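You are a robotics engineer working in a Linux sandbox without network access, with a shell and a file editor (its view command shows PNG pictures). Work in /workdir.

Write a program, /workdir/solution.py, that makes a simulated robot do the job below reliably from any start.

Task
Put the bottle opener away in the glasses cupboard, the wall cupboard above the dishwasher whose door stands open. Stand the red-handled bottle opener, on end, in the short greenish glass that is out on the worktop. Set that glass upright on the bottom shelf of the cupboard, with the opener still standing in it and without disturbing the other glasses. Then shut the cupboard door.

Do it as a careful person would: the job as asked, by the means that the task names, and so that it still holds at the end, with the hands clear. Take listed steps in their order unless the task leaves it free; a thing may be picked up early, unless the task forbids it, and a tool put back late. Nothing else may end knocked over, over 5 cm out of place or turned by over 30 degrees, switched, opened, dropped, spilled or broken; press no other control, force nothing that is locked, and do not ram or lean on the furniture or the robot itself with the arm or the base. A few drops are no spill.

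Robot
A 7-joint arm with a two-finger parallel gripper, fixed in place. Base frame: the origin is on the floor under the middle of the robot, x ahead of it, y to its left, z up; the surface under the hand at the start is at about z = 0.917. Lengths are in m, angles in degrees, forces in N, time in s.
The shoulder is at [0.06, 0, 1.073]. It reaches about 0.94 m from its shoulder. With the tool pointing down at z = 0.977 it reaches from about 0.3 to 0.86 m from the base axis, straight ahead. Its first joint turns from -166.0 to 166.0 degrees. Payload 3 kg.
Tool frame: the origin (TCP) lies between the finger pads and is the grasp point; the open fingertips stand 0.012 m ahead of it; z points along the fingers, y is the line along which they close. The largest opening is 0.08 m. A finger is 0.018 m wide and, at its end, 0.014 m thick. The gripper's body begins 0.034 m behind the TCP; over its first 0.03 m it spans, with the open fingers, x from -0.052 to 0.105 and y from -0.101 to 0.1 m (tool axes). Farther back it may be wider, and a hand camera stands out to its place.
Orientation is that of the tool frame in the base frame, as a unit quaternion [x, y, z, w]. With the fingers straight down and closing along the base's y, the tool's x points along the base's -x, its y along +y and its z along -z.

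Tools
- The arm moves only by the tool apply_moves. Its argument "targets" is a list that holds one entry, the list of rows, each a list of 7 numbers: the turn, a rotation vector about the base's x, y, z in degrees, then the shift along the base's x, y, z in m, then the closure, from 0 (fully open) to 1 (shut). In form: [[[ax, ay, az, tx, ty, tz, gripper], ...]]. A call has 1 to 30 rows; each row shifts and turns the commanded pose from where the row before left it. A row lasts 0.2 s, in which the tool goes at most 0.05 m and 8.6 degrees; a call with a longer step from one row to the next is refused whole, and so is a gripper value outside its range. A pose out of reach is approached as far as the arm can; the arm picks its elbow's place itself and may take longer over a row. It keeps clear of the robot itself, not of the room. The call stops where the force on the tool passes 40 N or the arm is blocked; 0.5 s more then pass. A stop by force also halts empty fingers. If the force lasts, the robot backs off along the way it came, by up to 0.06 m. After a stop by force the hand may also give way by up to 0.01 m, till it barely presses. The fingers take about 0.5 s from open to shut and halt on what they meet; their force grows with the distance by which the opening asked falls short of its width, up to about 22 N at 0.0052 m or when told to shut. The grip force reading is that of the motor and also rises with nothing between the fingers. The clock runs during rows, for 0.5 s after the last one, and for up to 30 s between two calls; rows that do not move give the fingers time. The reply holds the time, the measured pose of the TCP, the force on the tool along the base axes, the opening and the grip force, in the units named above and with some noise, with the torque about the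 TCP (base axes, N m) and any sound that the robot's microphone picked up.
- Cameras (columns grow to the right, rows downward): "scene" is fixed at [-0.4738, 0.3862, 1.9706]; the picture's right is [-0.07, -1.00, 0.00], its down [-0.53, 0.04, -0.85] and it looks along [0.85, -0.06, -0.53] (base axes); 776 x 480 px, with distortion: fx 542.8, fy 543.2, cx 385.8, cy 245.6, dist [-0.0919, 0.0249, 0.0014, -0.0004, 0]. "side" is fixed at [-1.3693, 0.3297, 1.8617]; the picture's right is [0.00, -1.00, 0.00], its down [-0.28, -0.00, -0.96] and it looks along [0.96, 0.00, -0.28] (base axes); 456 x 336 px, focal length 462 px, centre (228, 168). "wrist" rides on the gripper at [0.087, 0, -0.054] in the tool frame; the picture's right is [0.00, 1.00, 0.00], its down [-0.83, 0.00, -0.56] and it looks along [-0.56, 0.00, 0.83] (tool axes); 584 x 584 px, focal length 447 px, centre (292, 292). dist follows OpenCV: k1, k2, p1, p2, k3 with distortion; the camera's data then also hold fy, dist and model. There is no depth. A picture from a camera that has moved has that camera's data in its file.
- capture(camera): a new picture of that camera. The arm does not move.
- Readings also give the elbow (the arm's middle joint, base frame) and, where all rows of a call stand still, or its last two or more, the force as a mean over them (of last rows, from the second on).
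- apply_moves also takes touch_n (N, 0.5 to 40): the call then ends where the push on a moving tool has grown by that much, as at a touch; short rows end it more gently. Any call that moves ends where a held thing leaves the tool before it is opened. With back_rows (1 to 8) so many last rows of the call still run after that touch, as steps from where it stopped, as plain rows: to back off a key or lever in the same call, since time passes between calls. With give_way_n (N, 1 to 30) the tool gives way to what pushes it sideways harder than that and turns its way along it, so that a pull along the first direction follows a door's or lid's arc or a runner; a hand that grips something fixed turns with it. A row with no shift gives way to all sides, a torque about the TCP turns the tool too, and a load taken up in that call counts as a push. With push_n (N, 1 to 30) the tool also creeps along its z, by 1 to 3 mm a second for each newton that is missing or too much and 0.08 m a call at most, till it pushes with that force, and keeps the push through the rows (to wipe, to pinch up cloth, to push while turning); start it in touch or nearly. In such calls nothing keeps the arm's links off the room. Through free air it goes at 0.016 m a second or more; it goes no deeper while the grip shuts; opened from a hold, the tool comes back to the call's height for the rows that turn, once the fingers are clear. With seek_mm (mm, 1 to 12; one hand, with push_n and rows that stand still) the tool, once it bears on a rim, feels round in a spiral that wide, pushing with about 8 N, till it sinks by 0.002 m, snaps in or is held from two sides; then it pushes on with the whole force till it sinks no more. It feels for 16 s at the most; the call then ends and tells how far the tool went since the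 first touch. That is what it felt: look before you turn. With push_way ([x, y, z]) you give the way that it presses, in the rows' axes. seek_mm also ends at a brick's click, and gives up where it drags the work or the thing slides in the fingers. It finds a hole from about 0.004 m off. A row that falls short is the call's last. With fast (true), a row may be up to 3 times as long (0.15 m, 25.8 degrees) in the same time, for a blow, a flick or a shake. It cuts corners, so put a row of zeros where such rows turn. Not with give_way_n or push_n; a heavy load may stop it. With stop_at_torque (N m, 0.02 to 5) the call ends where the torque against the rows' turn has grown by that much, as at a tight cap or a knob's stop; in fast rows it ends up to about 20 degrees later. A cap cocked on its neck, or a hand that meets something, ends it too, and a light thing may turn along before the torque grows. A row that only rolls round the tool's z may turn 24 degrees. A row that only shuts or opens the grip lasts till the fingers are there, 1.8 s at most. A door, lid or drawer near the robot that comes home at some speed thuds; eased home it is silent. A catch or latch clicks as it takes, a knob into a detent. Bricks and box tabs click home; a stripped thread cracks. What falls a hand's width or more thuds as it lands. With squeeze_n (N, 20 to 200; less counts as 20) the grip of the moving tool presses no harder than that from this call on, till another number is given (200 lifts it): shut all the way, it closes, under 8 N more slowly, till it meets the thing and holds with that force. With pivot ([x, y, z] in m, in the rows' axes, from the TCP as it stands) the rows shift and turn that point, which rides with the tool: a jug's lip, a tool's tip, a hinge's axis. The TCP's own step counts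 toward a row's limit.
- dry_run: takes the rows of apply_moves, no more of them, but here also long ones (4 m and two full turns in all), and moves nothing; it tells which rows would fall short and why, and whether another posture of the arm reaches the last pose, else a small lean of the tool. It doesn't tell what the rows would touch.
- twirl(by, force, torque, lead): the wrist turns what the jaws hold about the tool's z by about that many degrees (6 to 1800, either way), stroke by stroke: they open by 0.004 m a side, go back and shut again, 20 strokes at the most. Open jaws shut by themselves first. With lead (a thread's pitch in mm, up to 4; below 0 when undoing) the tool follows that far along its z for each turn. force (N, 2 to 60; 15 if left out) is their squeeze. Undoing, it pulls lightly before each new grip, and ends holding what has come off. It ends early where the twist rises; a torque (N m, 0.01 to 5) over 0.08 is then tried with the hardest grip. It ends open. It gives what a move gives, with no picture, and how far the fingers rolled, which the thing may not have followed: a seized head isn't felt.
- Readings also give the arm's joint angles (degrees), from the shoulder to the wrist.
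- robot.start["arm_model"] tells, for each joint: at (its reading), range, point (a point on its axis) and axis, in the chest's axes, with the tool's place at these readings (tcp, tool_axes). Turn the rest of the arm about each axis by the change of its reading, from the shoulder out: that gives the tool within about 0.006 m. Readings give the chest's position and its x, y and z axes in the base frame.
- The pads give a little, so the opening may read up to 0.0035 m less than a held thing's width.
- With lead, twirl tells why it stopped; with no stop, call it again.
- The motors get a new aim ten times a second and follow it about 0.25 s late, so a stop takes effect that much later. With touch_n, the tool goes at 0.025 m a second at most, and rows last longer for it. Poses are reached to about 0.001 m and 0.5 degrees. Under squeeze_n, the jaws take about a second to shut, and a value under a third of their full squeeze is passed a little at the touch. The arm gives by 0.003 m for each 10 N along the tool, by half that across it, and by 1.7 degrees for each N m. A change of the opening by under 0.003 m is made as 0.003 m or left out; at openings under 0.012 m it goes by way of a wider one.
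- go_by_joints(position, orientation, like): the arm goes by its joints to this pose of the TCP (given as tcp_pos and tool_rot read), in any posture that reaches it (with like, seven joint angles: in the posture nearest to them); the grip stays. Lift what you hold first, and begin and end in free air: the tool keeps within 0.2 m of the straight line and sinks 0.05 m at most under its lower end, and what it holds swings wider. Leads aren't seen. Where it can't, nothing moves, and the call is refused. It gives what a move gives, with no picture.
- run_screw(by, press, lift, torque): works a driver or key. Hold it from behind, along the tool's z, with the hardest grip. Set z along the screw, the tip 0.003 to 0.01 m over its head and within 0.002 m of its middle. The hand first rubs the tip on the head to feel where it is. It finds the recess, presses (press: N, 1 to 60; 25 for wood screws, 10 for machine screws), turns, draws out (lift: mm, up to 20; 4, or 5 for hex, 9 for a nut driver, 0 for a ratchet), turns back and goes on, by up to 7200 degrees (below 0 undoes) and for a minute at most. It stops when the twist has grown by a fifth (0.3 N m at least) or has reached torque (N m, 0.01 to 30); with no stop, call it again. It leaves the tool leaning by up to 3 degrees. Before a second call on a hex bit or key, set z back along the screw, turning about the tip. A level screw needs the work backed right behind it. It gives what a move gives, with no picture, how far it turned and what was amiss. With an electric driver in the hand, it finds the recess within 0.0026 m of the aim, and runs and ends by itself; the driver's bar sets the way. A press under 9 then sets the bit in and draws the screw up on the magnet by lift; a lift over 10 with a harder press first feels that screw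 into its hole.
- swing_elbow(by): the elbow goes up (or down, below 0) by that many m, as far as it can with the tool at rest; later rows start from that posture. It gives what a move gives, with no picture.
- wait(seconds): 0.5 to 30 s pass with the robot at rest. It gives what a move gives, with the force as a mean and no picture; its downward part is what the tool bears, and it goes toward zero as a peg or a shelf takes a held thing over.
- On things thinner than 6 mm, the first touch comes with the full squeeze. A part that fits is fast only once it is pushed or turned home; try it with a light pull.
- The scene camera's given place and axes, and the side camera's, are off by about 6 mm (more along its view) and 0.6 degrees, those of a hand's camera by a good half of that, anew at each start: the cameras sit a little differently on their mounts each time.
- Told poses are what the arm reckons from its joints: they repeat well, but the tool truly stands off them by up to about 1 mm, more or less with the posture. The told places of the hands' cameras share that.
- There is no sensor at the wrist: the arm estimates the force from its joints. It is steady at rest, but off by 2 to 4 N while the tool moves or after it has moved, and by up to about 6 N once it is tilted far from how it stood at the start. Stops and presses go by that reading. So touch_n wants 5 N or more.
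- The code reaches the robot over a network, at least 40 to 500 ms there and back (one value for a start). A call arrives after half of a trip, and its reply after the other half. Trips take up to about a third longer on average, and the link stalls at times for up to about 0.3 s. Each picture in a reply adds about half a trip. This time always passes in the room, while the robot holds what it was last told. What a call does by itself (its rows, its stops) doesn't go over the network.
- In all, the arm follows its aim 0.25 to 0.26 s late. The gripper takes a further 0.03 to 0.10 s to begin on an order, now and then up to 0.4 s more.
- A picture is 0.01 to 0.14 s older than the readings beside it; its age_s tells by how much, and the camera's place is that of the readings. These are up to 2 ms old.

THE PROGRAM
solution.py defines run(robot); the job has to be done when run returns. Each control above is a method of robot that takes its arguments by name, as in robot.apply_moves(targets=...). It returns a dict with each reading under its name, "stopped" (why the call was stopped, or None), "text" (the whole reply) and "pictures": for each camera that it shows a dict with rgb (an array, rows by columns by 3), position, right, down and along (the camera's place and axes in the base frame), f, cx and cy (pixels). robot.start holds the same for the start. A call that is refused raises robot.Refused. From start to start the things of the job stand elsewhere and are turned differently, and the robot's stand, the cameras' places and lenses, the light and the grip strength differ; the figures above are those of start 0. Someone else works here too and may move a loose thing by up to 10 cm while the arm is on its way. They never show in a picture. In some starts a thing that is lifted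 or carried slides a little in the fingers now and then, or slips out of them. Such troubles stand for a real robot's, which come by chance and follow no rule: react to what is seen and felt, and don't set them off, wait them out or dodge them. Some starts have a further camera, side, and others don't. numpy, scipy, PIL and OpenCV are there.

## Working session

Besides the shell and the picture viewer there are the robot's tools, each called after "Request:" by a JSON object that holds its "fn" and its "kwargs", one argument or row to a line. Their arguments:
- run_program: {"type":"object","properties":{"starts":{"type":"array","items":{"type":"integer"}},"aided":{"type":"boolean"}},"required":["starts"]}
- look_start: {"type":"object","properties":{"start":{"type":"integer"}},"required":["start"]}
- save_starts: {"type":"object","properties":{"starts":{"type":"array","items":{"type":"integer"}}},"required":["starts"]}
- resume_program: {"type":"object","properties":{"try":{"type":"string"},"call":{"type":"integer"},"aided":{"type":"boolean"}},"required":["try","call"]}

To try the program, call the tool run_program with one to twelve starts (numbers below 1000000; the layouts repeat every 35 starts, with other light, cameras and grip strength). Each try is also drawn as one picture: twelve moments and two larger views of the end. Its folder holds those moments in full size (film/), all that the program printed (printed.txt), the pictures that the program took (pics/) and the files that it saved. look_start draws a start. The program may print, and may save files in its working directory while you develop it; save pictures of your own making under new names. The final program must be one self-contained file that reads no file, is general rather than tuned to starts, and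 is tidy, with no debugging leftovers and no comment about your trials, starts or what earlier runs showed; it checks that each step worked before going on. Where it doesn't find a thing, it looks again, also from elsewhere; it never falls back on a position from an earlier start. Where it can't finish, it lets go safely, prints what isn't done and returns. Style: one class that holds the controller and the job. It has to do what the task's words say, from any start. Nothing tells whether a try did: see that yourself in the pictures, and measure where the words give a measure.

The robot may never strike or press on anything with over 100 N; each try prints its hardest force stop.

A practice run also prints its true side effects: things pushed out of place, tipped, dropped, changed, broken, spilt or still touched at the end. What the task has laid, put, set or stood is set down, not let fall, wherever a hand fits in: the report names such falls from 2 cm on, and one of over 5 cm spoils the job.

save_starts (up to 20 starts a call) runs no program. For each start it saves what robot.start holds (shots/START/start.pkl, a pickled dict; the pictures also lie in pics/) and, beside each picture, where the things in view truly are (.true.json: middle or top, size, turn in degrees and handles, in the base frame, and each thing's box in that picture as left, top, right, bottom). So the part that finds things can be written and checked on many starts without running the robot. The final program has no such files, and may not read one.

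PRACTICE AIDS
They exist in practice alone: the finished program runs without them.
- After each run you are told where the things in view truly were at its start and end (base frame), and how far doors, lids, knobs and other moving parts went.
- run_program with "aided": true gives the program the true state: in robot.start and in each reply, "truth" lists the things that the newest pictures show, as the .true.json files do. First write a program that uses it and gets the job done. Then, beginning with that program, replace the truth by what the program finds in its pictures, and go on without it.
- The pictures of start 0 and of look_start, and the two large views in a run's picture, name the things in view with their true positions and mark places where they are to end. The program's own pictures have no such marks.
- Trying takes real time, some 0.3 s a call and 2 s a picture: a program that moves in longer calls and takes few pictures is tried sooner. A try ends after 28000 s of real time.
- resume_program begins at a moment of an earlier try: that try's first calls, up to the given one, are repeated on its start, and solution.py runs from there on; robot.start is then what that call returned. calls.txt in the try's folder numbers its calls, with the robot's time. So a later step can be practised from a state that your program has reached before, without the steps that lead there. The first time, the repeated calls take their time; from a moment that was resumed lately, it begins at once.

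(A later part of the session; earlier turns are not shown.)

```bash
cd /workdir; ls; ls runs; wc -l src/*; cat src/10_model.py
```

```text
__pycache__
build.sh
devlog.py
mock.py
mont.py
pics
pr.sh
runs
shots
showlog.py
solution.py
src
start0
sub.py
summ.py
t_edges.py
t_loc.py
t_plan.py
truth.py
v
vlog.py
wire.py
003_start9
004_start9
005_start9
006_start9
007_start26
007_start6
007_start7
  273 src/10_model.py
  122 src/20_view.py
  135 src/30_fine.py
  331 src/40_motion.py
  110 src/45_find.py
  305 src/50_job.py
    5 src/90_dev.py
 1281 total
"""Stand the bottle opener in the green glass, put the glass in the cupboard, shut the door.

Places are in the kitchen frame: its origin is on the floor under the cupboard door's hinge,
x points into the wall, y to the left and z up. Where that frame lies is found from the pictures.
Lengths are in m and angles in degrees.
"""
from contextlib import suppress
from itertools import product

import cv2
import numpy as np
from scipy.spatial.transform import Rotation

UP = np.array([0.0, 0.0, 1.0])

# The arm: modified Denavit-Hartenberg rows (a, d, alpha), and how its readings map to them.
SHOULDER = (0.06, 0.0, 1.073)
LINKS = ((0, 0, 0), (0, 0, -90), (0, 0.316, 90), (0.0825, 0, 90),
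         (-0.0825, 0.384, -90), (0, 0, 90), (0.088, 0.207, 90))
JOINT_SIGN = np.array([1, 1, 1, -1, 1, -1, 1])
JOINT_ZERO = np.array([0, 0, 0, 0, 0, 180, 180])
JOINT_WEIGHT = np.array([1.0, 1.0, 1.0, 1.0, 0.7, 0.7, 0.5])

# Balls (x, y, z, radius) that cover each link in its own frame; the last is the tool frame.
LINK_BALLS = (
    [(0, 0, -0.25, 0.09), (0, 0, -0.15, 0.065), (0, 0, -0.05, 0.065), (0, -0.075, 0, 0.06)],
    [(0, 0, 0.075, 0.06), (0, -0.07, 0.03, 0.062), (0, -0.13, 0, 0.06), (0, -0.19, 0, 0.06)],
    [(0, 0, -0.07, 0.06), (0.04, 0.025, -0.035, 0.06), (0.0825, 0.06, 0, 0.06)],
    [(0, 0, 0.06, 0.06), (0, 0, 0, 0.058), (-0.04, 0.04, 0.025, 0.06), (-0.0825, 0.09, 0, 0.06)],
    [(0, 0, -0.23, 0.06), (0, 0.03, -0.175, 0.056), (0, 0.07, -0.12, 0.044),
     (0, 0.085, -0.065, 0.044), (0, 0.085, 0, 0.054), (0, 0.04, 0, 0.052)],
    [(0, 0, 0.01, 0.052), (0.045, 0.005, 0.01, 0.054), (0.088, 0.045, 0, 0.048),
     (0.088, -0.01, 0, 0.048)],
    [(0, 0, -0.14, 0.048), (0, 0, -0.112, 0.046), (0, 0.07, -0.108, 0.018)]
    + [(x, y, -0.122, 0.024) for x in (-0.018, 0.018) for y in (-0.05, -0.075)]
    + [(0, y, -0.053, 0.021) for y in np.linspace(-0.081, 0.081, 7)]
    + [(0, y, -0.082, 0.03) for y in np.linspace(-0.072, 0.072, 5)]
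    + [(-0.043, y, z, 0.012) for y in (-0.007, 0.007) for z in (-0.054, -0.068)]
    + [(0.06, 0, -0.076, 0.012), (0.092, 0, -0.06, 0.02)],
)
FINGERTIP = 0.012

# The kitchen's furniture as boxes (x0, x1, y0, y1, z0, z1) with the look of their surface.
WORKTOP, SHELF = 0.91, 1.364
SHELF_FRONT, SHELF_RIGHT = 0.011, -0.568
DOOR_WIDTH, DOOR_FACE, DOOR_BOTTOM = 0.584, -0.009, 1.347
DARK, WOOD, PALE, MIXED = range(4)
FURNITURE = (
    ((-0.294, 0.32, -2.2, 0.06, 0.87, WORKTOP), DARK),       # worktop
    ((-0.32, 0.3, -2.2, 0.6, 0.0, 0.87), MIXED),             # oven and dishwasher
    ((-0.27, 0.25, -1.2, -0.605, WORKTOP, 0.917), DARK),     # hob
    ((-0.21, 0.22, -1.16, -0.655, WORKTOP, 0.962), DARK),    # pan supports
    ((-1.2, -0.3, 0.03, 0.6, 0.12, 0.87), WOOD),             # sink unit
    ((-1.21, -0.3, 0.005, 0.06, 0.87, WORKTOP), DARK),       # worktop round the sink
    ((-1.21, -0.9, 0.06, 0.6, 0.87, WORKTOP), DARK),
    ((-0.9, 0.3, 0.06, 0.6, 0.87, 0.915), MIXED),            # sink
    ((-0.3, 0.14, 0.1, 0.52, WORKTOP, 1.05), MIXED),         # dish rack
    ((0.312, 0.5, -2.2, 0.8, 0.0, 2.6), PALE),               # tiled wall
    ((-1.21, 0.3, 0.6, 0.8, 0.0, 2.6), PALE),                # window wall
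    ((-1.85, -1.21, 0.27, 0.8, 0.0, 2.6), PALE),             # pillar
    ((-0.186, 0.3, -1.21, -0.625, 1.83, 1.9), MIXED),        # cooker hood
    ((-0.01, 0.3, -2.4, -1.28, 1.315, 2.1), WOOD),           # next wall cupboard
    ((-0.019, 0.3, -0.595, 0.012, 1.315, 1.346), WOOD),      # pelmet
    ((SHELF_FRONT, 0.3, SHELF_RIGHT, -0.015, 1.346, SHELF), PALE),  # bottom shelf
    ((0.032, 0.3, SHELF_RIGHT, -0.015, 1.582, 2.064), PALE),  # shelves above it
    ((0.283, 0.3, SHELF_RIGHT, -0.015, SHELF, 1.582), PALE),  # back panel
    ((SHELF_FRONT, 0.3, -0.587, SHELF_RIGHT, 1.346, 2.064), WOOD),  # side panels
    ((SHELF_FRONT, 0.3, -0.015, 0.004, 1.346, 2.064), WOOD),
    ((0.013, 0.3, SHELF_RIGHT, -0.567, SHELF, 2.064), PALE),  # their linings
    ((0.013, 0.3, -0.016, -0.015, SHELF, 2.064), PALE),
)
DOOR_PARTS = (
    ((DOOR_FACE, 0.009, -DOOR_WIDTH, 0.0, DOOR_BOTTOM, 2.063), WOOD),
    ((-0.044, DOOR_FACE, -0.537, -0.523, 1.38, 1.58), MIXED),  # handle
)
KITCHEN_ROLL = ((0.127, -0.018), 0.075, WORKTOP, 1.2)
ROBOT_STAND = (  # in the base frame
    ((-0.195, -0.115, 0.125, 0.205, 0.7, 1.55), MIXED),
    ((-0.23, -0.04, 0.1, 0.26, 1.49, 1.64), MIXED),
    ((-0.23, 0.17, -0.17, 0.22, 0.0, 0.745), MIXED),
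)

# Edges to look for: one end, the other end, the way to the side with more of a shade, that shade.
PAD_EDGES = [edge for s in (-1, 1) for edge in (  # the open fingers' black pads, in the tool frame
    ((0.009, s * 0.0491, -0.004), (0.009, s * 0.0491, 0.011), (0, s, 0), "light"),
    ((0.008, s * 0.0481, -0.005), (-0.007, s * 0.0481, -0.005), (0, s, 0), "light"))]
KITCHEN_EDGES = (
    ((SHELF_FRONT, -0.56, 1.3485), (SHELF_FRONT, -0.1, 1.3485), (0, 0, -1), "wood"),
    ((SHELF_FRONT, SHELF_RIGHT, 1.37), (SHELF_FRONT, SHELF_RIGHT, 1.6), (0, -1, 0), "wood"),
    ((SHELF_FRONT, -0.585, 1.37), (SHELF_FRONT, -0.585, 1.6), (0, 1, 0), "wood"),
    ((0.312, -0.75, WORKTOP), (0.312, -0.1, WORKTOP), (0, 0, 1), "light"),
    ((-0.292, -0.6, WORKTOP), (-0.292, -0.02, WORKTOP), (-1, 0, 0), "light"),
)
DOOR_EDGES = (
    ((0, -0.05, DOOR_BOTTOM), (0, -DOOR_WIDTH, DOOR_BOTTOM), (0, 0, 1), "wood"),
    ((0, -DOOR_WIDTH, DOOR_BOTTOM), (0, -DOOR_WIDTH, 1.65), (0, 1, 0), "wood"),
    ((-0.037, -0.524, 1.38), (-0.037, -0.524, 1.58), (0, 1, 0), "wood"),
    ((-0.037, -0.536, 1.38), (-0.037, -0.536, 1.58), (0, -1, 0), "wood"),
)

# The things of the job.
GLASS_RADIUS, GLASS_HEIGHT, GLASS_FLOOR = 0.035, 0.08, 0.012
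TUMBLER_RADIUS, TUMBLER_HEIGHT = 0.035, 0.095
HANDLE = ((-0.022, 0.0058), (-0.011, 0.0106), (0.007, 0.011), (0.035, 0.009), (0.065, 0.0058))
OPENER_TIP = 0.118  # from the thickest part of its handle, which is called its middle here
OPENER_BALLS = ((-0.008, 0.015), (0.015, 0.014), (0.04, 0.013), (0.065, 0.014), (0.097, 0.023))
OPENER_AXIS = WORKTOP + 0.0115
LOOKOUTS = ((-0.04, -0.38), (-0.04, -0.18), (-0.04, -0.58), (0.13, -0.35), (-0.18, -0.35))

# How the glass is held: the grip's height over its foot, and its foot's over the shelf.
GRIP_HEIGHT, LIFT = 0.052, 0.022


def unit(v):
    return v / (np.linalg.norm(v, axis=-1, keepdims=True) + 1e-12)


def heading(azimuth):
    a = np.radians(azimuth)
    return np.stack([np.cos(a), np.sin(a), np.zeros_like(a)], -1)


def azimuth_of(v):
    return np.degrees(np.arctan2(v[..., 1], v[..., 0]))


def wrap(angle):
    return (angle + 180) % 360 - 180


def grid(*values):
    """Every combination of the values, as one array for each of them."""
    return np.array(list(product(*values)), float).T


def place(x, y, z):
    return np.stack(np.broadcast_arrays(x, y, z), -1).astype(float)


def shifted(poses, shift):
    offsets = np.zeros(np.shape(shift)[:-1] + (4, 4))
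    offsets[..., :3, 3] = shift
    return poses + offsets


def flat_pose(x, y, yaw):
    poses = np.tile(np.eye(4), np.shape(yaw) + (1, 1))
    poses[..., :3, 0], poses[..., :3, 1] = heading(yaw), heading(yaw + 90)
    return shifted(poses, place(x, y, 0))


def apply(pose, points):
    return np.asarray(points, float) @ pose[:3, :3].T + pose[:3, 3]


def aim(point, azimuth, pitch, roll=0.0):
    """Tool poses that point along an azimuth, pitched down, with the camera on the upper side.

    The roll turns them about the level line of that azimuth.
    """
    azimuth, pitch, roll = np.broadcast_arrays(azimuth, np.radians(pitch), np.radians(roll))
    ahead, left = heading(azimuth), heading(azimuth + 90)
    up = np.cos(roll)[..., None] * UP + np.sin(roll)[..., None] * left
    c, s = np.cos(pitch)[..., None], np.sin(pitch)[..., None]
    x, z = s * ahead + c * up, c * ahead - s * up
    poses = np.tile(np.eye(4), azimuth.shape + (1, 1))
    poses[..., :3, :] = np.stack([x, np.cross(z, x), z, np.broadcast_to(point, x.shape)], -1)
    return poses


def side_grasp(foot, azimuth, pitch):
    """Tool poses that hold the glass from the side, with the gripper's body clear of its rim."""
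    p = np.radians(pitch)
    short = GLASS_RADIUS * np.cos(p) + (GLASS_HEIGHT - GRIP_HEIGHT) * np.sin(p) - 0.031
    poses = aim(foot + GRIP_HEIGHT * UP, azimuth, pitch)
    return shifted(poses, -poses[..., :3, 2] * short[..., None])


def turn_between(a, b):
    """Rotation vectors (radians) that turn the axes of poses a into those of b."""
    m = b[..., :3, :3] @ np.swapaxes(a[..., :3, :3], -1, -2)
    v = np.stack([m[..., 2, 1] - m[..., 1, 2], m[..., 0, 2] - m[..., 2, 0],
                  m[..., 1, 0] - m[..., 0, 1]], -1)
    angle = np.arctan2(np.linalg.norm(v, axis=-1), np.trace(m, axis1=-2, axis2=-1) - 1)
    return unit(v) * angle[..., None]


def alike(a, b, distance, angle):
    return (np.linalg.norm(a[:3, 3] - b[:3, 3]) < distance
            and np.linalg.norm(turn_between(a, b)) < np.radians(angle))


def link_frames(base, postures):
    """The frames of all links, shaped (postures, links, 4, 4); the last is the tool's."""
    angles = np.radians(np.atleast_2d(postures) * JOINT_SIGN + JOINT_ZERO)
    frame, frames = base @ shifted(np.eye(4), SHOULDER), []
    for (a, d, alpha), angle in zip(LINKS, angles.T):
        c, s = np.cos(angle), np.sin(angle)
        ca, sa = np.cos(np.radians(alpha)), np.sin(np.radians(alpha))
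        step = np.tile([[0, 0, 0, a], [0, 0, -sa, -d * sa], [0, 0, ca, d * ca], [0, 0, 0, 1.0]],
                       (len(angle), 1, 1))
        step[:, 0, 0], step[:, 1, 0], step[:, 2, 0] = c, s * ca, s * sa
        step[:, 0, 1], step[:, 1, 1], step[:, 2, 1] = -s, c * ca, c * sa
        frame = frame @ step
        frames.append(frame)
    return np.stack(frames, 1)


def place_balls(frames, balls):
    """Middles (postures, balls, 3) and radii of the balls that ride on the given frames."""
    balls = [np.reshape(group, (-1, 4)) for group in balls]
    middles = [group[:, :3] @ np.swapaxes(frames[:, i, :3, :3], 1, 2) + frames[:, i, None, :3, 3]
               for i, group in enumerate(balls)]
    return np.concatenate(middles, 1).astype(np.float32), np.concatenate(balls)[:, 3]


def finger_balls(opening):
    return [(0, side * (opening / 2 + out), z, radius) for side in (-1, 1)
            for out, z, radius in ((0.007, 0.002, 0.012), (0.013, -0.02, 0.014))]


def boxes(parts, pose=np.eye(4)):
    """Solids as rows: middle (3), half size (3), rounding of the upright edges, yaw, look."""
    rows = []
    for bounds, look in parts:
        low, high = np.reshape(bounds, (3, 2)).T
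        rows.append([*apply(pose, (low + high) / 2), *(high - low) / 2, 0,
                     azimuth_of(pose[:3, 0]), look])
    return rows


def cylinder(middle, radius, bottom, top):
    return [middle[0], middle[1], (bottom + top) / 2, 0, 0, (top - bottom) / 2, radius, 0, MIXED]


def door_pose(angle):
    return flat_pose(0, 0, -angle)


def in_solid_axes(vectors, solids):
    """Components of vectors (..., solids, 3) along the solids' own axes."""
    c, s = np.float32(heading(solids[:, 7]).T[:2])
    x, y, z = np.moveaxis(vectors, -1, 0)
    return c * x + s * y, c * y - s * x, z


def distance_to(points, solids):
    """Signed distance from each point to the nearest solid."""
    solids = np.array(solids, np.float32)
    local = in_solid_axes(points[..., None, :] - solids[:, :3], solids)
    x, y, z = (np.abs(v) - half for v, half in zip(local, solids[:, 3:6].T))

    def corner(u, v):
        outside = np.sqrt(np.maximum(u, 0) ** 2 + np.maximum(v, 0) ** 2)
        return outside + np.minimum(np.maximum(u, v), 0)

    return corner(corner(x, y) - solids[:, 6], z).min(-1)


def first_hit(origin, rays, solids):
    """How far each ray runs, and the look of the solid that it meets."""
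    solids = np.array(solids, np.float32)
    half = solids[:, 3:6] + solids[:, 6:7] * np.float32([1, 1, 0])
    starts = in_solid_axes(np.float32(origin) - solids[:, :3], solids)
    ways = in_solid_axes(np.float32(rays)[:, None], solids)
    enter, leave = np.float32(0), np.float32(99)
    for start, way, size in zip(starts, ways, half.T):
        pace = 1 / (way + np.float32(1e-9))
        middle, span = -start * pace, size * np.abs(pace)
        enter, leave = np.maximum(enter, middle - span), np.minimum(leave, middle + span)
    reach = np.where((enter < leave) & (enter > 0), enter, np.inf)
    nearest = reach.min(1)
    return nearest, np.where(np.isfinite(nearest), solids[reach.argmin(1), 8], MIXED).astype(int)
```

```bash
cd /workdir; cat src/20_view.py src/30_fine.py
```

```text
def camera_pose(picture):
    pose = np.eye(4)
    pose[:3] = np.stack([picture[k] for k in ("right", "down", "along", "position")], 1)
    return pose


def seen_from(pose, picture):
    return dict(picture, **dict(zip(("right", "down", "along", "position"), pose[:3].T)))


def lens(picture):
    matrix = np.array([[picture["f"], 0, picture["cx"] - 0.5],
                       [0, picture.get("fy", picture["f"]), picture["cy"] - 0.5], [0, 0, 1]])
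    return matrix, np.array(picture.get("dist", np.zeros(5)), float)


def pixel_rays(picture, pixels):
    """Unit rays through pixels, in the camera's own axes."""
    flat = cv2.undistortPoints(np.float64(pixels)[:, None], *lens(picture))[:, 0]
    return unit(np.c_[flat, np.ones(len(flat))])


def project(picture, points):
    """Where points appear in a picture of the hand camera; far outside it if behind the lens."""
    pose = camera_pose(picture)
    local = (points - pose[:3, 3]) @ pose[:3, :3]
    pixels = local @ lens(picture)[0].T
    ahead = local[..., 2:] > 0.01
    return np.where(ahead, pixels[..., :2] / np.maximum(local[..., 2:], 0.01), -1e3)


def sample(image, pixels, outside=0.0):
    """The image's values at an array of pixels, which is shaped (rows, columns, 2)."""
    return cv2.remap(np.float32(image), np.float32(pixels), None, cv2.INTER_LINEAR,
                     borderMode=cv2.BORDER_CONSTANT, borderValue=(outside,) * 3)


def ramp(value, low, high):
    return np.clip((value - low) / (high - low), 0, 1)


def smooth(picture, sigma):
    return cv2.GaussianBlur(np.float32(picture["rgb"]), (0, 0), sigma)


def warmth(rgb):
    return (rgb[..., 0] - rgb[..., 2]) / (rgb.sum(-1) + 45)


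def surface_looks(picture, sigma):
    """For each pixel, how much it looks DARK, like WOOD and PALE."""
    rgb = smooth(picture, sigma)
    grey, warm = rgb.mean(-1), warmth(rgb)
    wood = ramp(warm - np.percentile(warm[grey > 60], 10), 0.09, 0.16)
    white = np.percentile(grey, 97) + 60
    dark = (1 - wood) * ramp(grey / white, 0.28, 0.16)
    return np.stack([dark, wood, 1 - wood - dark], -1)


def climb(score, start, steps, halvings):
    """Pattern search for the greatest score; returns the place and its score."""
    best, steps = np.array(start, float), np.array(steps, float)
    moves = np.unique(grid(*[(-1, 0, 1)] * len(best)).T * (steps > 0), axis=0)
    moves = moves[np.abs(moves).sum(1) > 0]
    top = score(best)
    for _ in range(halvings):
        for _ in range(8):
            tries = best + moves * steps
            scores = [score(values) for values in tries]
            if max(scores) <= top:
                break
            best, top = tries[np.argmax(scores)], max(scores)
        steps /= 2
    return best, top


def ray_evidence(picture, arm_balls, count):
    """About so many rays of a picture (base frame) that miss the robot, and what they show."""
    rows, columns = picture["rgb"].shape[:2]
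    stride = np.sqrt(rows * columns / count)
    pixels = grid(np.arange(stride / 2, columns, stride), np.arange(stride / 2, rows, stride)).T
    pose = camera_pose(picture)
    origin, rays = pose[:3, 3], pixel_rays(picture, pixels) @ pose[:3, :3].T
    offsets, radii = arm_balls[0] - origin, arm_balls[1]
    along = rays @ offsets.T
    distance = np.linalg.norm(offsets, axis=1)
    on_arm = (along > 0) & (distance ** 2 - along ** 2 < radii ** 2) & (distance > 2 * radii)
    free = ~on_arm.any(1) & np.isinf(first_hit(origin, rays, boxes(ROBOT_STAND))[0])
    looks = sample(surface_looks(picture, stride / 4), pixels[None, free])[0]
    return origin, rays[free], np.c_[looks - 0.2 - looks.mean(0) / 2, np.zeros(len(looks))]


def agreement(evidence, x, y, yaw, door):
    """How well the furniture explains the rays, with the base and the door standing so."""
    base = flat_pose(x, y, yaw)
    solids = boxes(DOOR_PARTS, door_pose(door)) + FURNITURE_SOLIDS
    total = 0.0
    for origin, rays, looks in evidence:
        seen = first_hit(apply(base, origin), rays @ base[:3, :3].T, solids)[1]
        total += looks[np.arange(len(seen)), seen].sum()
    return total / sum(len(rays) for _, rays, _ in evidence)


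def fit_kitchen(shots):
    """The base's x, y and yaw in the kitchen and the door's angle, and how well they fit.

    Each shot is a picture in the base frame with the balls of the arm at that time.
    """
    coarse, fine = ([ray_evidence(*shot, count) for shot in shots] for count in (300, 2500))
    stands = grid(np.arange(-1.05, -0.4, 0.1), np.arange(-1.4, -0.15, 0.1),
                  np.arange(-180, 180, 12), [60]).T
    best = stands[np.argsort([-agreement(coarse, *stand) for stand in stands])[:10]]
    rough = [climb(lambda v: agreement(coarse, *v), stand, (0.05, 0.05, 5, 0), 2)
             for stand in best]
    stand = max(rough, key=lambda found: agreement(fine, *found[0]))[0]
    stand[3] = max(range(0, 106, 5), key=lambda door: agreement(fine, *stand[:3], door))
    return climb(lambda v: agreement(fine, *v), stand, (0.02, 0.02, 1.5, 3), 3)


FURNITURE_SOLIDS = boxes(FURNITURE) + [cylinder(*KITCHEN_ROLL)]


def shades(picture):
    """How light and how wood-coloured each pixel is, in steps of a clear contrast."""
    rgb = smooth(picture, 0.8)
    red, green = rgb[..., 0], rgb[..., 1]
    return {"light": np.log(rgb.mean(-1) + 12) / 0.5, "wood": (red - green) / (red + green + 40) / 0.08}


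def edge_score(picture, edges, poses):
    """How well the picture shows the edges, for each of the poses that they might have."""
    images, total = shades(picture), 0.0
    for a, b, side, shade in edges:
        line = np.linspace(a, b, 20)
        points = np.vstack([line, line[10] + 0.002 * np.array(side)])
        pixels = project(picture, points @ np.swapaxes(poses[:, :3, :3], 1, 2) + poses[:, None, :3, 3])
        normal = unit(pixels[:, 11] - pixels[:, 10])[:, ::-1] * (1, -1)
        normal *= np.sign(((pixels[:, -1] - pixels[:, 10]) * normal).sum(1, keepdims=True))
        for width in (1.2, 2.5, 5):
            more, less = (sample(images[shade], pixels[:, :-1] + way * normal[:, None], np.nan)
                          for way in (width, -width))
            total += np.nan_to_num(np.tanh(more - less)).mean(1) / 3
    return total


def search(score, spans, count):
    """Where within the spans about zero a score of many places at once is greatest."""
    best, spans = np.zeros(len(spans)), np.array(spans, float)
    for _ in range(3):
        tries = best + grid(*np.linspace(-spans, spans, count).T).T
        scores = score(*tries.T)
        best, spans, count = tries[scores.argmax()], spans * 3 / (count - 1), 9
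    return best, scores.max()


def find_rims(picture, middle, span, radius, contrast):
    """Level, bright rings within a span of a point, best first, as (score, place)."""
    size = max(int(picture["f"] * 0.004 / np.linalg.norm(picture["position"] - middle)), 2)
    disc = cv2.getStructuringElement(cv2.MORPH_ELLIPSE, (2 * size + 1,) * 2)
    ridges = np.tanh(cv2.morphologyEx(shades(picture)["light"], cv2.MORPH_TOPHAT, disc) / contrast)
    steps = np.arange(-span - 0.045, span + 0.045, 0.001)
    plane = middle + place(steps[:, None], steps, 0)
    off = np.abs(np.hypot(*np.mgrid[-45:46, -45:46]) / 1000 - radius)
    on, beside = off < 0.001, (off > 0.004) & (off < 0.008)
    scores = cv2.filter2D(sample(ridges, project(picture, plane)), -1,
                          on / on.sum() - beside / beside.sum())[45:-45, 45:-45]
    plane, rims = plane[45:-45, 45:-45], []
    for _ in range(10):
        best = np.unravel_index(scores.argmax(), scores.shape)
        rims.append((scores[best], plane[best]))
        scores[np.linalg.norm(plane - plane[best], axis=-1) < 2 * radius - 0.005] = -1
    return rims


def red_patches(picture):
    """The outlines of the largest red patches."""
    red, green, blue = np.moveaxis(smooth(picture, 1.0), -1, 0)
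    excess, near = red - green, np.ones((7, 7))
    mask = (excess > 0.3 * (red + green) + 6) & (green - blue < 0.3 * excess)
    mask &= excess > cv2.dilate(excess, near) / 2
    mask = cv2.morphologyEx(np.uint8(mask), cv2.MORPH_CLOSE, near)
    outlines = cv2.findContours(mask, cv2.RETR_EXTERNAL, cv2.CHAIN_APPROX_SIMPLE)[0]
    return [outline[:, 0] for outline in sorted(outlines, key=cv2.contourArea, reverse=True)[:4]
            if cv2.contourArea(outline) > 150]


def filled(picture, pixels):
    mask = np.zeros(picture["rgb"].shape[:2], np.uint8)
    return cv2.fillConvexPoly(mask, cv2.convexHull(np.int32(pixels * 16)), 1, shift=4)


def handle_match(picture, patch, middle, way):
    """The overlap of a filled patch with the opener's handle, if that points along the way."""
    across = unit(np.cross(way, (0.3, 0.5, 0.8)))
    circle = heading(np.arange(0, 360, 20.0))[:, :2] @ (across, np.cross(way, across))
    points = np.vstack([middle + along * way + radius * circle for along, radius in HANDLE])
    handle = filled(picture, project(picture, points))
    return cv2.countNonZero(handle & patch) / max(cv2.countNonZero(handle | patch), 1)


def find_lying_opener(picture):
    """The best match for the opener on the worktop, its middle and the way to its head."""
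    best = (0.0, None, None)
    for outline in red_patches(picture):
        rays = pixel_rays(picture, outline) @ camera_pose(picture)[:3, :3].T
        if rays[:, 2].max() > -0.1:
            continue
        points = picture["position"] + rays * (OPENER_AXIS - picture["position"][2]) / rays[:, 2:]
        (x, y), (length, width), angle = cv2.minAreaRect(np.float32(points[:, :2]))
        if not 0.05 < max(length, width) < 0.2:
            continue
        patch = filled(picture, outline)
        for head in angle + 90 * (width > length) + np.array([0, 180]):
            start = (*((x, y) - 0.022 * heading(head)[:2]), head)
            found, match = climb(lambda v: handle_match(picture, patch, place(*v[:2], OPENER_AXIS),
                                                        heading(v[2])), start, (0.004, 0.004, 4), 4)
            if match > best[0]:
                best = (match, place(*found[:2], OPENER_AXIS), heading(found[2]))
    return best


def find_standing_opener(picture, foot):
    """The best match for the opener in a glass with its foot there, and the azimuth of its lean."""
    def match(patch, lean, tilt, off):
        way = -unit(UP + np.tan(np.radians(tilt)) * heading(lean))
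        at_rim = foot + GLASS_HEIGHT * UP + min(abs(off), 0.027) * heading(lean)
        middle = at_rim - way * ((GLASS_HEIGHT - GLASS_FLOOR) / way[2] + OPENER_TIP)
        return handle_match(picture, patch, middle, way) * (abs(tilt) < 42)

    best = (0.0, None)
    for outline in red_patches(picture):
        patch = filled(picture, outline)
        start = max(grid(range(0, 360, 15), (14, 24, 34), [0.023]).T, key=lambda v: match(patch, *v))
        found, score = climb(lambda v: match(patch, *v), start, (8, 5, 0.003), 2)
        if score > best[0]:
            best = (score, found[0])
    return best


def find_held_opener(picture, middle, way):
    """The same as for a lying opener, for one between the fingers, in the tool frame."""
    def pose(x, z, angle):
        return middle + (x, 0, z), Rotation.from_euler("y", angle, degrees=True).apply(way)

    def match(patch, x, z, angle):
        change = np.hypot(x, z) / 0.5 + abs(angle) / 1000
        return handle_match(picture, patch, *pose(x, z, angle)) - change

    best = (0.0, None, None)
    for outline, angle in product(red_patches(picture), (0, 20, 45, 70)):
        patch = filled(picture, outline)
        found, score = climb(lambda v: match(patch, *v), (0, 0, angle), (0.003, 0.003, 6), 3)
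        if score > best[0]:
            best = (score, *pose(*found))
    return best
```

```bash
cd /workdir; cat src/40_motion.py
```

```text
STAND = "stand the bottle opener in the green glass"
SHELVE = "set that glass on the bottom shelf"
SHUT = "shut the cupboard door"


class Setback(Exception):
    """A step did not go as planned."""


class Job:
    """The controller and the job."""

    def __init__(self, robot):
        self.robot = robot
        self.state = robot.start
        self.rng = np.random.default_rng(1)
        self.limits = np.array(robot.start["arm_model"]["range"]) + (5, -5)
        self.limits[3, 0] = 36  # the elbow is straight a little beyond this
        self.closure = 0.0
        self.margin = 0.07  # kept from everything on free moves
        self.base = np.eye(4)
        self.camera = np.linalg.inv(self.tool) @ camera_pose(robot.start["pictures"]["wrist"])
        self.door = None
        self.tumblers = None
        self.glass = None  # the middle of its foot
        self.lean = None  # the azimuth to which the opener leans in the glass
        self.opener = None  # its middle and the way to its head, as it lies
        self.grip = None  # the same in the tool frame, while it is held
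        self.way_back = None  # the postures by which the glass has come, while it is held
        self.undone = [STAND, SHELVE, SHUT]

    # ---- What the arm is like and what is in its way

    @property
    def posture(self):
        return np.array(self.state["joint angles"], float)

    @property
    def tool(self):
        pose = shifted(np.eye(4), self.state["tcp_pos"])
        pose[:3, :3] = Rotation.from_quat(self.state["tool_rot"]).as_matrix()
        return self.base @ pose

    @property
    def hand(self):
        """Balls round the fingers and the opener in them."""
        balls = finger_balls(self.state["width"])
        if self.grip:
            balls += [(*(self.grip[0] + along * self.grip[1]), r) for along, r in OPENER_BALLS]
        return balls

    def room(self, *left_out):
        """All solids but the named ones; "inside" is the space in the cupboard."""
        parts = {"door": boxes(DOOR_PARTS, door_pose(self.door)),
                 "inside": boxes([((SHELF_FRONT, 0.3, SHELF_RIGHT, 0, SHELF, 2.0), MIXED)]),
                 "tumblers": [cylinder(foot, TUMBLER_RADIUS, SHELF, SHELF + TUMBLER_HEIGHT)
                              for foot in self.tumblers or []]}
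        if self.glass is None:
            parts["glass"] = boxes([((-0.3, 0.3, -0.65, 0.0, WORKTOP, 1.06), MIXED)])
        else:
            level = self.glass[2]
            parts["glass"] = [cylinder(self.glass, GLASS_RADIUS, level, level + GLASS_HEIGHT)]
            if self.lean is not None:
                butt = self.glass + 0.038 * heading(self.lean)
                parts["glass"].append(cylinder(butt, 0.028, level + GLASS_HEIGHT, level + 0.15))
        if self.opener:
            pose = flat_pose(*self.opener[0][:2], azimuth_of(self.opener[1]))
            parts["opener"] = boxes([((-0.022, OPENER_TIP, -0.02, 0.02, WORKTOP, 0.933), MIXED)], pose)
        solids = FURNITURE_SOLIDS + boxes(ROBOT_STAND, self.base)
        return solids + [row for name in parts if name not in left_out for row in parts[name]]

    def clearance(self, postures, solids, extra):
        """The least gap of the arm, with extra balls on the tool, to the solids and to itself."""
        balls = LINK_BALLS[:-1] + (LINK_BALLS[-1] + extra,)
        link = np.repeat(np.arange(len(balls)), [len(group) for group in balls])
        middles, radii = place_balls(link_frames(self.base, postures), balls)
        gap = (distance_to(middles[:, link > 0], solids) - radii[link > 0]).min(1)
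        for far, near in ((link == 6, link < 4), ((link == 4) | (link == 5), link == 0)):
            apart = np.linalg.norm(middles[:, far, None] - middles[:, None, near], axis=-1)
            gap = np.minimum(gap, (apart - radii[far, None] - radii[near]).min((1, 2)) - 0.01)
        return gap

    def strain(self, postures, gap):
        """A cost for postures that are close to things, to the joints' ends or to full stretch."""
        spare = np.minimum(postures - self.limits[:, 0], self.limits[:, 1] - postures)
        return (np.where(gap > 0.004, (0.025 / np.maximum(gap, 0.004)) ** 2, np.inf)
                + ((np.maximum(18 - spare, 0) / 10) ** 2).sum(1))

    def solve(self, postures, goals, hold="pose", rounds=8):
        """Postures near the given ones that reach the goals, and which of them do.

        What is held to is the whole "pose", the place and the "tilt", or the "place" alone.
        """
        lever = 0.2
        weights = np.array({"pose": (1, 1, 1, lever, lever, lever),
                            "tilt": (1, 1, 1, lever, lever, 0), "place": (1, 1, 1, 0, 0, 0)}[hold])
        for done in range(rounds + 1):
            frames = link_frames(self.base, postures)
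            tool = frames[:, -1]
            if hold == "pose":
                turn = turn_between(tool, goals)
            else:
                turn = np.cross((tool[:, :3, :3] @ goals[..., 2, :3, None])[..., 0], UP)
            error = np.c_[goals[..., :3, 3] - tool[:, :3, 3], turn] * weights
            if done == rounds:
                return postures, np.linalg.norm(error, axis=1) < 0.001
            axes = frames[:, :, :3, 2] * JOINT_SIGN[:, None]
            sweep = np.cross(axes, tool[:, None, :3, 3] - frames[:, :, :3, 3])
            jacobian = np.concatenate([sweep, axes], -1) * weights
            normal = np.swapaxes(jacobian, 1, 2) @ jacobian + 1e-4 * np.eye(6)
            step = np.degrees(jacobian @ np.linalg.solve(normal, error[..., None]))[..., 0]
            step /= np.maximum(np.abs(step).max(1, keepdims=True) / 35, 1)
            postures = np.clip(postures + step, *self.limits.T)

    def postures_for(self, goals, hold="pose", count=6000):
        """Many postures for the goals, each with the number of its goal."""
        which = np.arange(count) % len(goals)
        seeds = self.rng.uniform(*self.limits.T, (count, 7))
        near = self.rng.random(count) < 0.5
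        seeds[near, :4] = self.posture[:4] + self.rng.normal(0, 20, (near.sum(), 4))
        postures, reached = self.solve(seeds, goals[which], hold, 25)
        return postures[reached], which[reached]

    def travel(self, a, b):
        return np.linalg.norm((a - b) * JOINT_WEIGHT, axis=-1)

    def choose(self, legs, costs, what):
        """The best postures from which to run through the legs, and the goal of each.

        A leg is (poses, solids, extra balls), with one pose for each of the costs.
        """
        first, which = self.postures_for(legs[0][0])
        postures, cost = first, costs[which] + self.travel(first, self.posture) / 40
        for poses, solids, extra in legs:
            before = postures
            if len(before):
                postures, reached = self.solve(before, poses[which])
                cost = cost + self.strain(postures, self.clearance(postures, solids, extra))
                cost += (self.travel(before, postures) / 30) ** 2
                keep = reached & np.isfinite(cost)
                first, postures, which, cost = first[keep], postures[keep], which[keep], cost[keep]
        if not len(first):
            raise Setback(f"the arm cannot reach {what}")
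        best = np.argsort(cost)[:8]
        best = best[cost[best] < cost[best[0]] + 3]
        return first[best], which[best]

    def trace(self, postures, which, cost, stations, hold, count=900):
        """Smooth paths of postures through the stations, with the goal and the cost of each.

        A station is (poses, gap): one pose for each goal, and a function that gives the
        clearance of postures there. The freedom that is left is searched by random drift.
        """
        paths, drift = postures[:, None], np.zeros_like(postures)
        for poses, gap in stations:
            alive = np.argsort(cost)[:np.isfinite(cost).sum()]
            if not len(alive):
                break
            pick = alive[(self.rng.random(count) ** 2 * len(alive)).astype(int)]
            paths, which, cost = paths[pick], which[pick], cost[pick]
            drift = 0.7 * drift[pick] + self.rng.normal(0, 4.5, (count, 7)) / JOINT_WEIGHT
            postures, reached = self.solve(paths[:, -1] + drift, poses[which], hold)
            step = self.travel(postures, paths[:, -1])
            cost = cost + self.strain(postures, gap(postures)) / 2 + (step / 25) ** 2
            cost[~reached | (step > 40)] = np.inf
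            paths = np.concatenate([paths, postures[:, None]], 1)
        alive = np.isfinite(cost)
        if not alive.any():
            raise Setback("the arm finds no way through")
        return paths[alive], which[alive], cost[alive]

    def route(self, goals):
        """A clear way by straight joint moves to one of the postures, and which one that is."""
        solids, extra = self.room(), self.hand
        ends = np.vstack([self.posture, goals])
        end_gaps = self.clearance(ends, solids, extra) - 0.004

        def clear(a, b):
            line = np.linspace(a, b, int(self.travel(a, b) / 2.5) + 2)
            need = (end_gaps + 0.0005 * self.travel(line[:, None], ends)).min(1)
            return (self.clearance(line, solids, extra) > np.minimum(need, self.margin)).all()

        for number, goal in enumerate(goals):
            if clear(ends[0], goal):
                return [goal], number
        ways = [self.grow_trees(ends, clear) for _ in range(3)]
        ways = [self.shorten(way, clear) for way in ways if way]
        if not ways:
            raise Setback("the arm finds no clear way")
        way = min(ways, key=lambda w: self.travel(np.array(w[1:]), np.array(w[:-1])).sum())
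        return way[1:], int(self.travel(goals, way[-1]).argmin())

    def grow_trees(self, ends, clear):
        """RRT-Connect from the first of the ends to any of the others."""
        trees = [[[ends[0]]], [[goal] for goal in ends[1:]]]  # a node is its way from the root

        def extend(tree, target):
            way = tree[self.travel(np.array([w[-1] for w in tree]), target).argmin()]
            share = min(1, 30 / (self.travel(way[-1], target) + 1e-9))
            step = way[-1] + (target - way[-1]) * share
            if not clear(way[-1], step):
                return None, False
            tree.append(way + [step])
            return tree[-1], share == 1

        for turn in range(1500):
            centre = ends[0] + (ends[1] - ends[0]) * self.rng.random()
            target = np.clip(self.rng.normal(centre, 30 + turn / 10), *self.limits.T)
            way, other, joined = extend(trees[turn % 2], target)[0], True, False
            while way and other and not joined:
                other, joined = extend(trees[1 - turn % 2], way[-1])
            if joined:
                return (way + other[-2::-1])[::-1 if turn % 2 else 1]
        return None

    def shorten(self, way, clear):
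        for _ in range(40):
            if len(way) < 3:
                break
            i, j = sorted(self.rng.choice(len(way) - 1, 2, replace=False))
            a, b = (way[k] + (way[k + 1] - way[k]) * self.rng.random() for k in (i, j))
            if clear(a, b):
                way = way[:i + 1] + [a, b] + way[j + 1:]
        kept, i = way[:1], 0
        while i < len(way) - 1:
            i = next(j for j in range(len(way) - 1, i, -1) if j == i + 1 or clear(way[i], way[j]))
            kept.append(way[i])
        return kept

    # ---- Moving

    def command(self, name, **arguments):
        try:
            self.state = getattr(self.robot, name)(**arguments)
        except self.robot.Refused as refusal:
            raise Setback(f"{name} was refused: {refusal}") from None
        return self.state["stopped"]

    def follow(self, way):
        """Go through the postures by short joint moves."""
        for goal in way:
            start = self.posture
            pieces = int(np.abs((goal - start) * JOINT_WEIGHT).max() / 32) + 1
            for posture in np.linspace(start, goal, pieces + 1)[1:]:
                pose = link_frames(np.eye(4), posture)[0, -1]
                stopped = self.command(
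                    "go_by_joints", position=pose[:3, 3].tolist(), like=posture.tolist(),
                    orientation=Rotation.from_matrix(pose[:3, :3]).as_quat().tolist())
                if stopped:
                    raise Setback(f"the move was stopped: {stopped}")

    def go(self, legs, costs, what):
        """Go to the beginning of the best set of legs; returns its number."""
        postures, which = self.choose(legs, costs, what)
        way, number = self.route(postures)
        self.follow(way)
        return which[number]

    def glide(self, goal, pace=0.015, touch=None):
        """Move the tool straight to a pose; with touch, tells whether it met something."""
        to_base = self.base[:3, :3].T
        shift = to_base @ (goal[:3, 3] - self.tool[:3, 3])
        turn = to_base @ np.degrees(turn_between(self.tool, goal))
        count = min(int(max(np.linalg.norm(shift) / pace, np.linalg.norm(turn) / 4)) + 1, 30)
        rows = [[*turn / count, *shift / count, self.closure]] * count
        options = {"touch_n": touch} if touch else {}
        stopped = self.command("apply_moves", targets=[np.array(rows).tolist()], **options)
        if stopped and not touch:
            raise Setback(f"the move was stopped: {stopped}")
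        return bool(stopped)

    def creep(self, goal):
        """Glide slowly to a pose, where nothing should be in the way."""
        for _ in range(3):
            if not self.glide(goal, 0.004, touch=7):
                return
        raise Setback("something is in the hand's way")

    def set_fingers(self, *closures):
        """Take the fingers through the closures, a row for each; returns their opening."""
        self.closure = closures[-1]
        self.command("apply_moves", targets=[[[0] * 6 + [float(c)] for c in closures]])
        return self.state["width"]

    def set_down(self, pose):
        """Lower what is held till it rests; tells whether it does so at about that pose."""
        for _ in range(3):
            if not self.glide(shifted(pose, -0.007 * UP), 0.003, touch=6):
                return False
            if self.tool[2, 3] < pose[2, 3] + 0.004:
                break
        return self.tool[2, 3] < pose[2, 3] + 0.018

    def release(self):
        """Open the fingers, slowly at first."""
        held = 1 - self.state["width"] / 0.08
        if self.set_fingers(*np.maximum(held - np.array([0, 0.05, 0.1, 0.2, 0.4, 1, 1]), 0)) < 0.075:
            raise Setback("the fingers do not open")
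        self.grip = self.way_back = None

    def draw_back(self, distance, rise):
        """Take the hand back from where its fingers point, and up."""
        self.glide(shifted(self.tool, rise * UP - distance * self.tool[:3, 2] * (1, 1, 0)), 0.01)

    # ---- Looking

    def picture(self):
        """A picture of the hand camera, with the camera's place in the kitchen."""
        picture = self.robot.capture(camera="wrist")["pictures"]["wrist"]
        return seen_from(self.tool @ self.camera, picture)

    def look_at(self, point, distance, dips, azimuths=range(0, 360, 15)):
        """A picture of a point from about that far, looking down by one of the dips."""
        azimuth, dip, roll, scale = grid(azimuths, dips, range(0, 360, 30), (1, 0.85, 1.2))
        views = aim(point, azimuth, dip) @ flat_pose(0, 0, roll)
        views = shifted(views, -views[:, :3, 2] * (distance * scale)[:, None])
        self.go([(views @ np.linalg.inv(self.camera), self.room(), self.hand)],
                np.abs(dip - dips[0]) / 10 + (scale != 1), "a place to look from")
        return self.picture()

    def look_round(self, near):
        """Pictures of the worktop with the spot that each shows, first where a thing last was."""
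        spots = [place(x, y, WORKTOP) for x, y in LOOKOUTS]
        if near is not None:
            yield self.picture(), near
            self.draw_back(0.04, np.clip(1.1 - self.tool[2, 3], 0, 0.12))
            spots.insert(0, near)
        for dips, spot in product(((75, 60), (50, 40)), spots):
            with suppress(Setback):
                yield self.look_at(spot, 0.36, dips), spot
```

```bash
cd /workdir; cat src/45_find.py
```

```text
    def calibrate_camera(self):
        """Correct the hand camera's told place by where it sees the open fingers."""
        picture = self.robot.start["pictures"]["wrist"]
        for _ in range(3):
            seen = seen_from(self.camera, picture)
            off, score = search(lambda *v: edge_score(seen, PAD_EDGES, shifted(np.eye(4), place(*v))),
                                (0.015,) * 3, 25)
            if score > 2.4:
                self.camera = shifted(self.camera, -off)
                return
            self.set_fingers(0, 0, 0)
            picture = self.picture()
        raise Setback("the hand camera does not show the fingers")

    def find_kitchen_roughly(self):
        """Fit the furniture to the pictures of all cameras, to a few centimetres."""
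        pictures, shots = self.robot.start["pictures"], []
        for _ in range(4):
            frames = link_frames(np.eye(4), self.posture)
            middles, radii = place_balls(frames, LINK_BALLS[:-1] + (LINK_BALLS[-1] + self.hand,))
            shots += [(picture, (middles[0], radii + 0.005)) for picture in pictures.values()]
            (*stand, door), score = fit_kitchen(shots)
            if score > 0.18:
                self.base, self.door = flat_pose(*stand), door
                return
            self.glide(self.tool @ flat_pose(0, 0, 35))
            pictures = {name: self.robot.capture(camera=name)["pictures"][name] for name in pictures}
        raise Setback("the cupboard is not to be seen")

    def survey(self):
        """Fit the kitchen to a few millimetres, and find the door and the glasses on the shelf."""
        pictures = []
        for distance in (0.38, 0.3, 0.45):
            pictures += [self.look_at((0.03, -0.46, 1.38), distance, (28, 22, 34), (0, 10, 20, 30)),
                         self.look_at(place(*LOOKOUTS[0], WORKTOP), distance + 0.04, (75, 60))]

            def errors(x, y, yaw):
                return flat_pose(x, y - 0.45, yaw) @ flat_pose(0, 0.45, 0)

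            error, score = search(
                lambda *v: sum(edge_score(p, KITCHEN_EDGES, errors(*v)) for p in pictures),
                (0.06, 0.06, 6), 27)
            mend = np.linalg.inv(errors(*error))
            sides = sum(edge_score(p, KITCHEN_EDGES[1:3], errors(*error)[None])[0] for p in pictures)
            if score > 2 and sides > 0.3:
                break
        else:
            raise Setback("the cupboard's edges are not to be seen")
        self.base, self.margin = mend @ self.base, 0.03
        self.find_door((0, 15, -15), range(60, 135, 15))
        picture = self.look_at((0.1, -0.38, 1.45), 0.3, (30, 24, 36), (0, 10, 20, 30))
        rims = find_rims(picture, place(0.15, -0.3, SHELF + TUMBLER_HEIGHT), 0.27, TUMBLER_RADIUS, 0.3)
        self.tumblers = [rim for score, rim in rims if score > 0.22 and 0.045 < rim[0] < 0.26]

    def find_door(self, dips, azimuths):
        """Measure the door's angle, looking at its free edge from one of those directions."""
        angles = np.arange(-3, 108, 0.25)
        for distance in (0.33, 0.42, 0.26):
            corner = apply(door_pose(self.door), (0, -0.5, 1.42))
            picture = self.look_at(corner, distance, dips, azimuths)
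            scores = edge_score(picture, DOOR_EDGES, door_pose(angles))
            if scores.max() > 0.55:
                self.door = angles[scores.argmax()]
                return
        raise Setback("the cupboard door is not to be seen")

    def see_glass(self, picture, near, span):
        """Tell whether the glass stands within a span of a spot; note it, and the opener in it."""
        for score, rim in find_rims(picture, near + GLASS_HEIGHT * UP, span, GLASS_RADIUS - 0.001, 0.6):
            needed = 0.22 if span < 0.03 else 0.33
            if score > needed and rim[0] > -0.29 and distance_to(rim - 0.03 * UP, FURNITURE_SOLIDS) > 0.02:
                self.glass = rim - GLASS_HEIGHT * UP
                match, lean = (0, None) if self.grip else find_standing_opener(picture, self.glass)
                self.lean = lean if match > 0.7 else None
                return True
        return False

    def find_glass(self):
        for picture, spot in self.look_round(self.glass):
            if self.see_glass(picture, spot, 0.3):
                return
            self.glass = None
        raise Setback("the green glass is not to be seen standing on the worktop")

    def find_opener(self):
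        near = self.opener[0] if self.opener else self.glass
        for picture, _ in self.look_round(near):
            match, *opener = find_lying_opener(picture)
            if match > 0.75:
                self.opener = opener
                return
        raise Setback("the bottle opener is not to be seen lying on the worktop")

    def check_grip(self):
        """See how the opener sits between the fingers."""
        match, *grip = find_held_opener(seen_from(self.camera, self.picture()), *self.grip)
        if match < 0.6 or not 0.008 < self.state["width"] < 0.03:
            raise Setback("the opener is not held as it should be")
        self.grip = grip

    def home_in(self, plan, find, what):
        """Go to a thing and look again, till it is where it was planned for; returns the poses."""
        for _ in range(4):
            number = self.go(*plan(), what)
            find()
            poses = [leg[0][number] for leg in plan()[0]]
            if alike(self.tool, poses[0], 0.02, 10):
                return poses
        raise Setback(f"{what} does not stay in its place")
```

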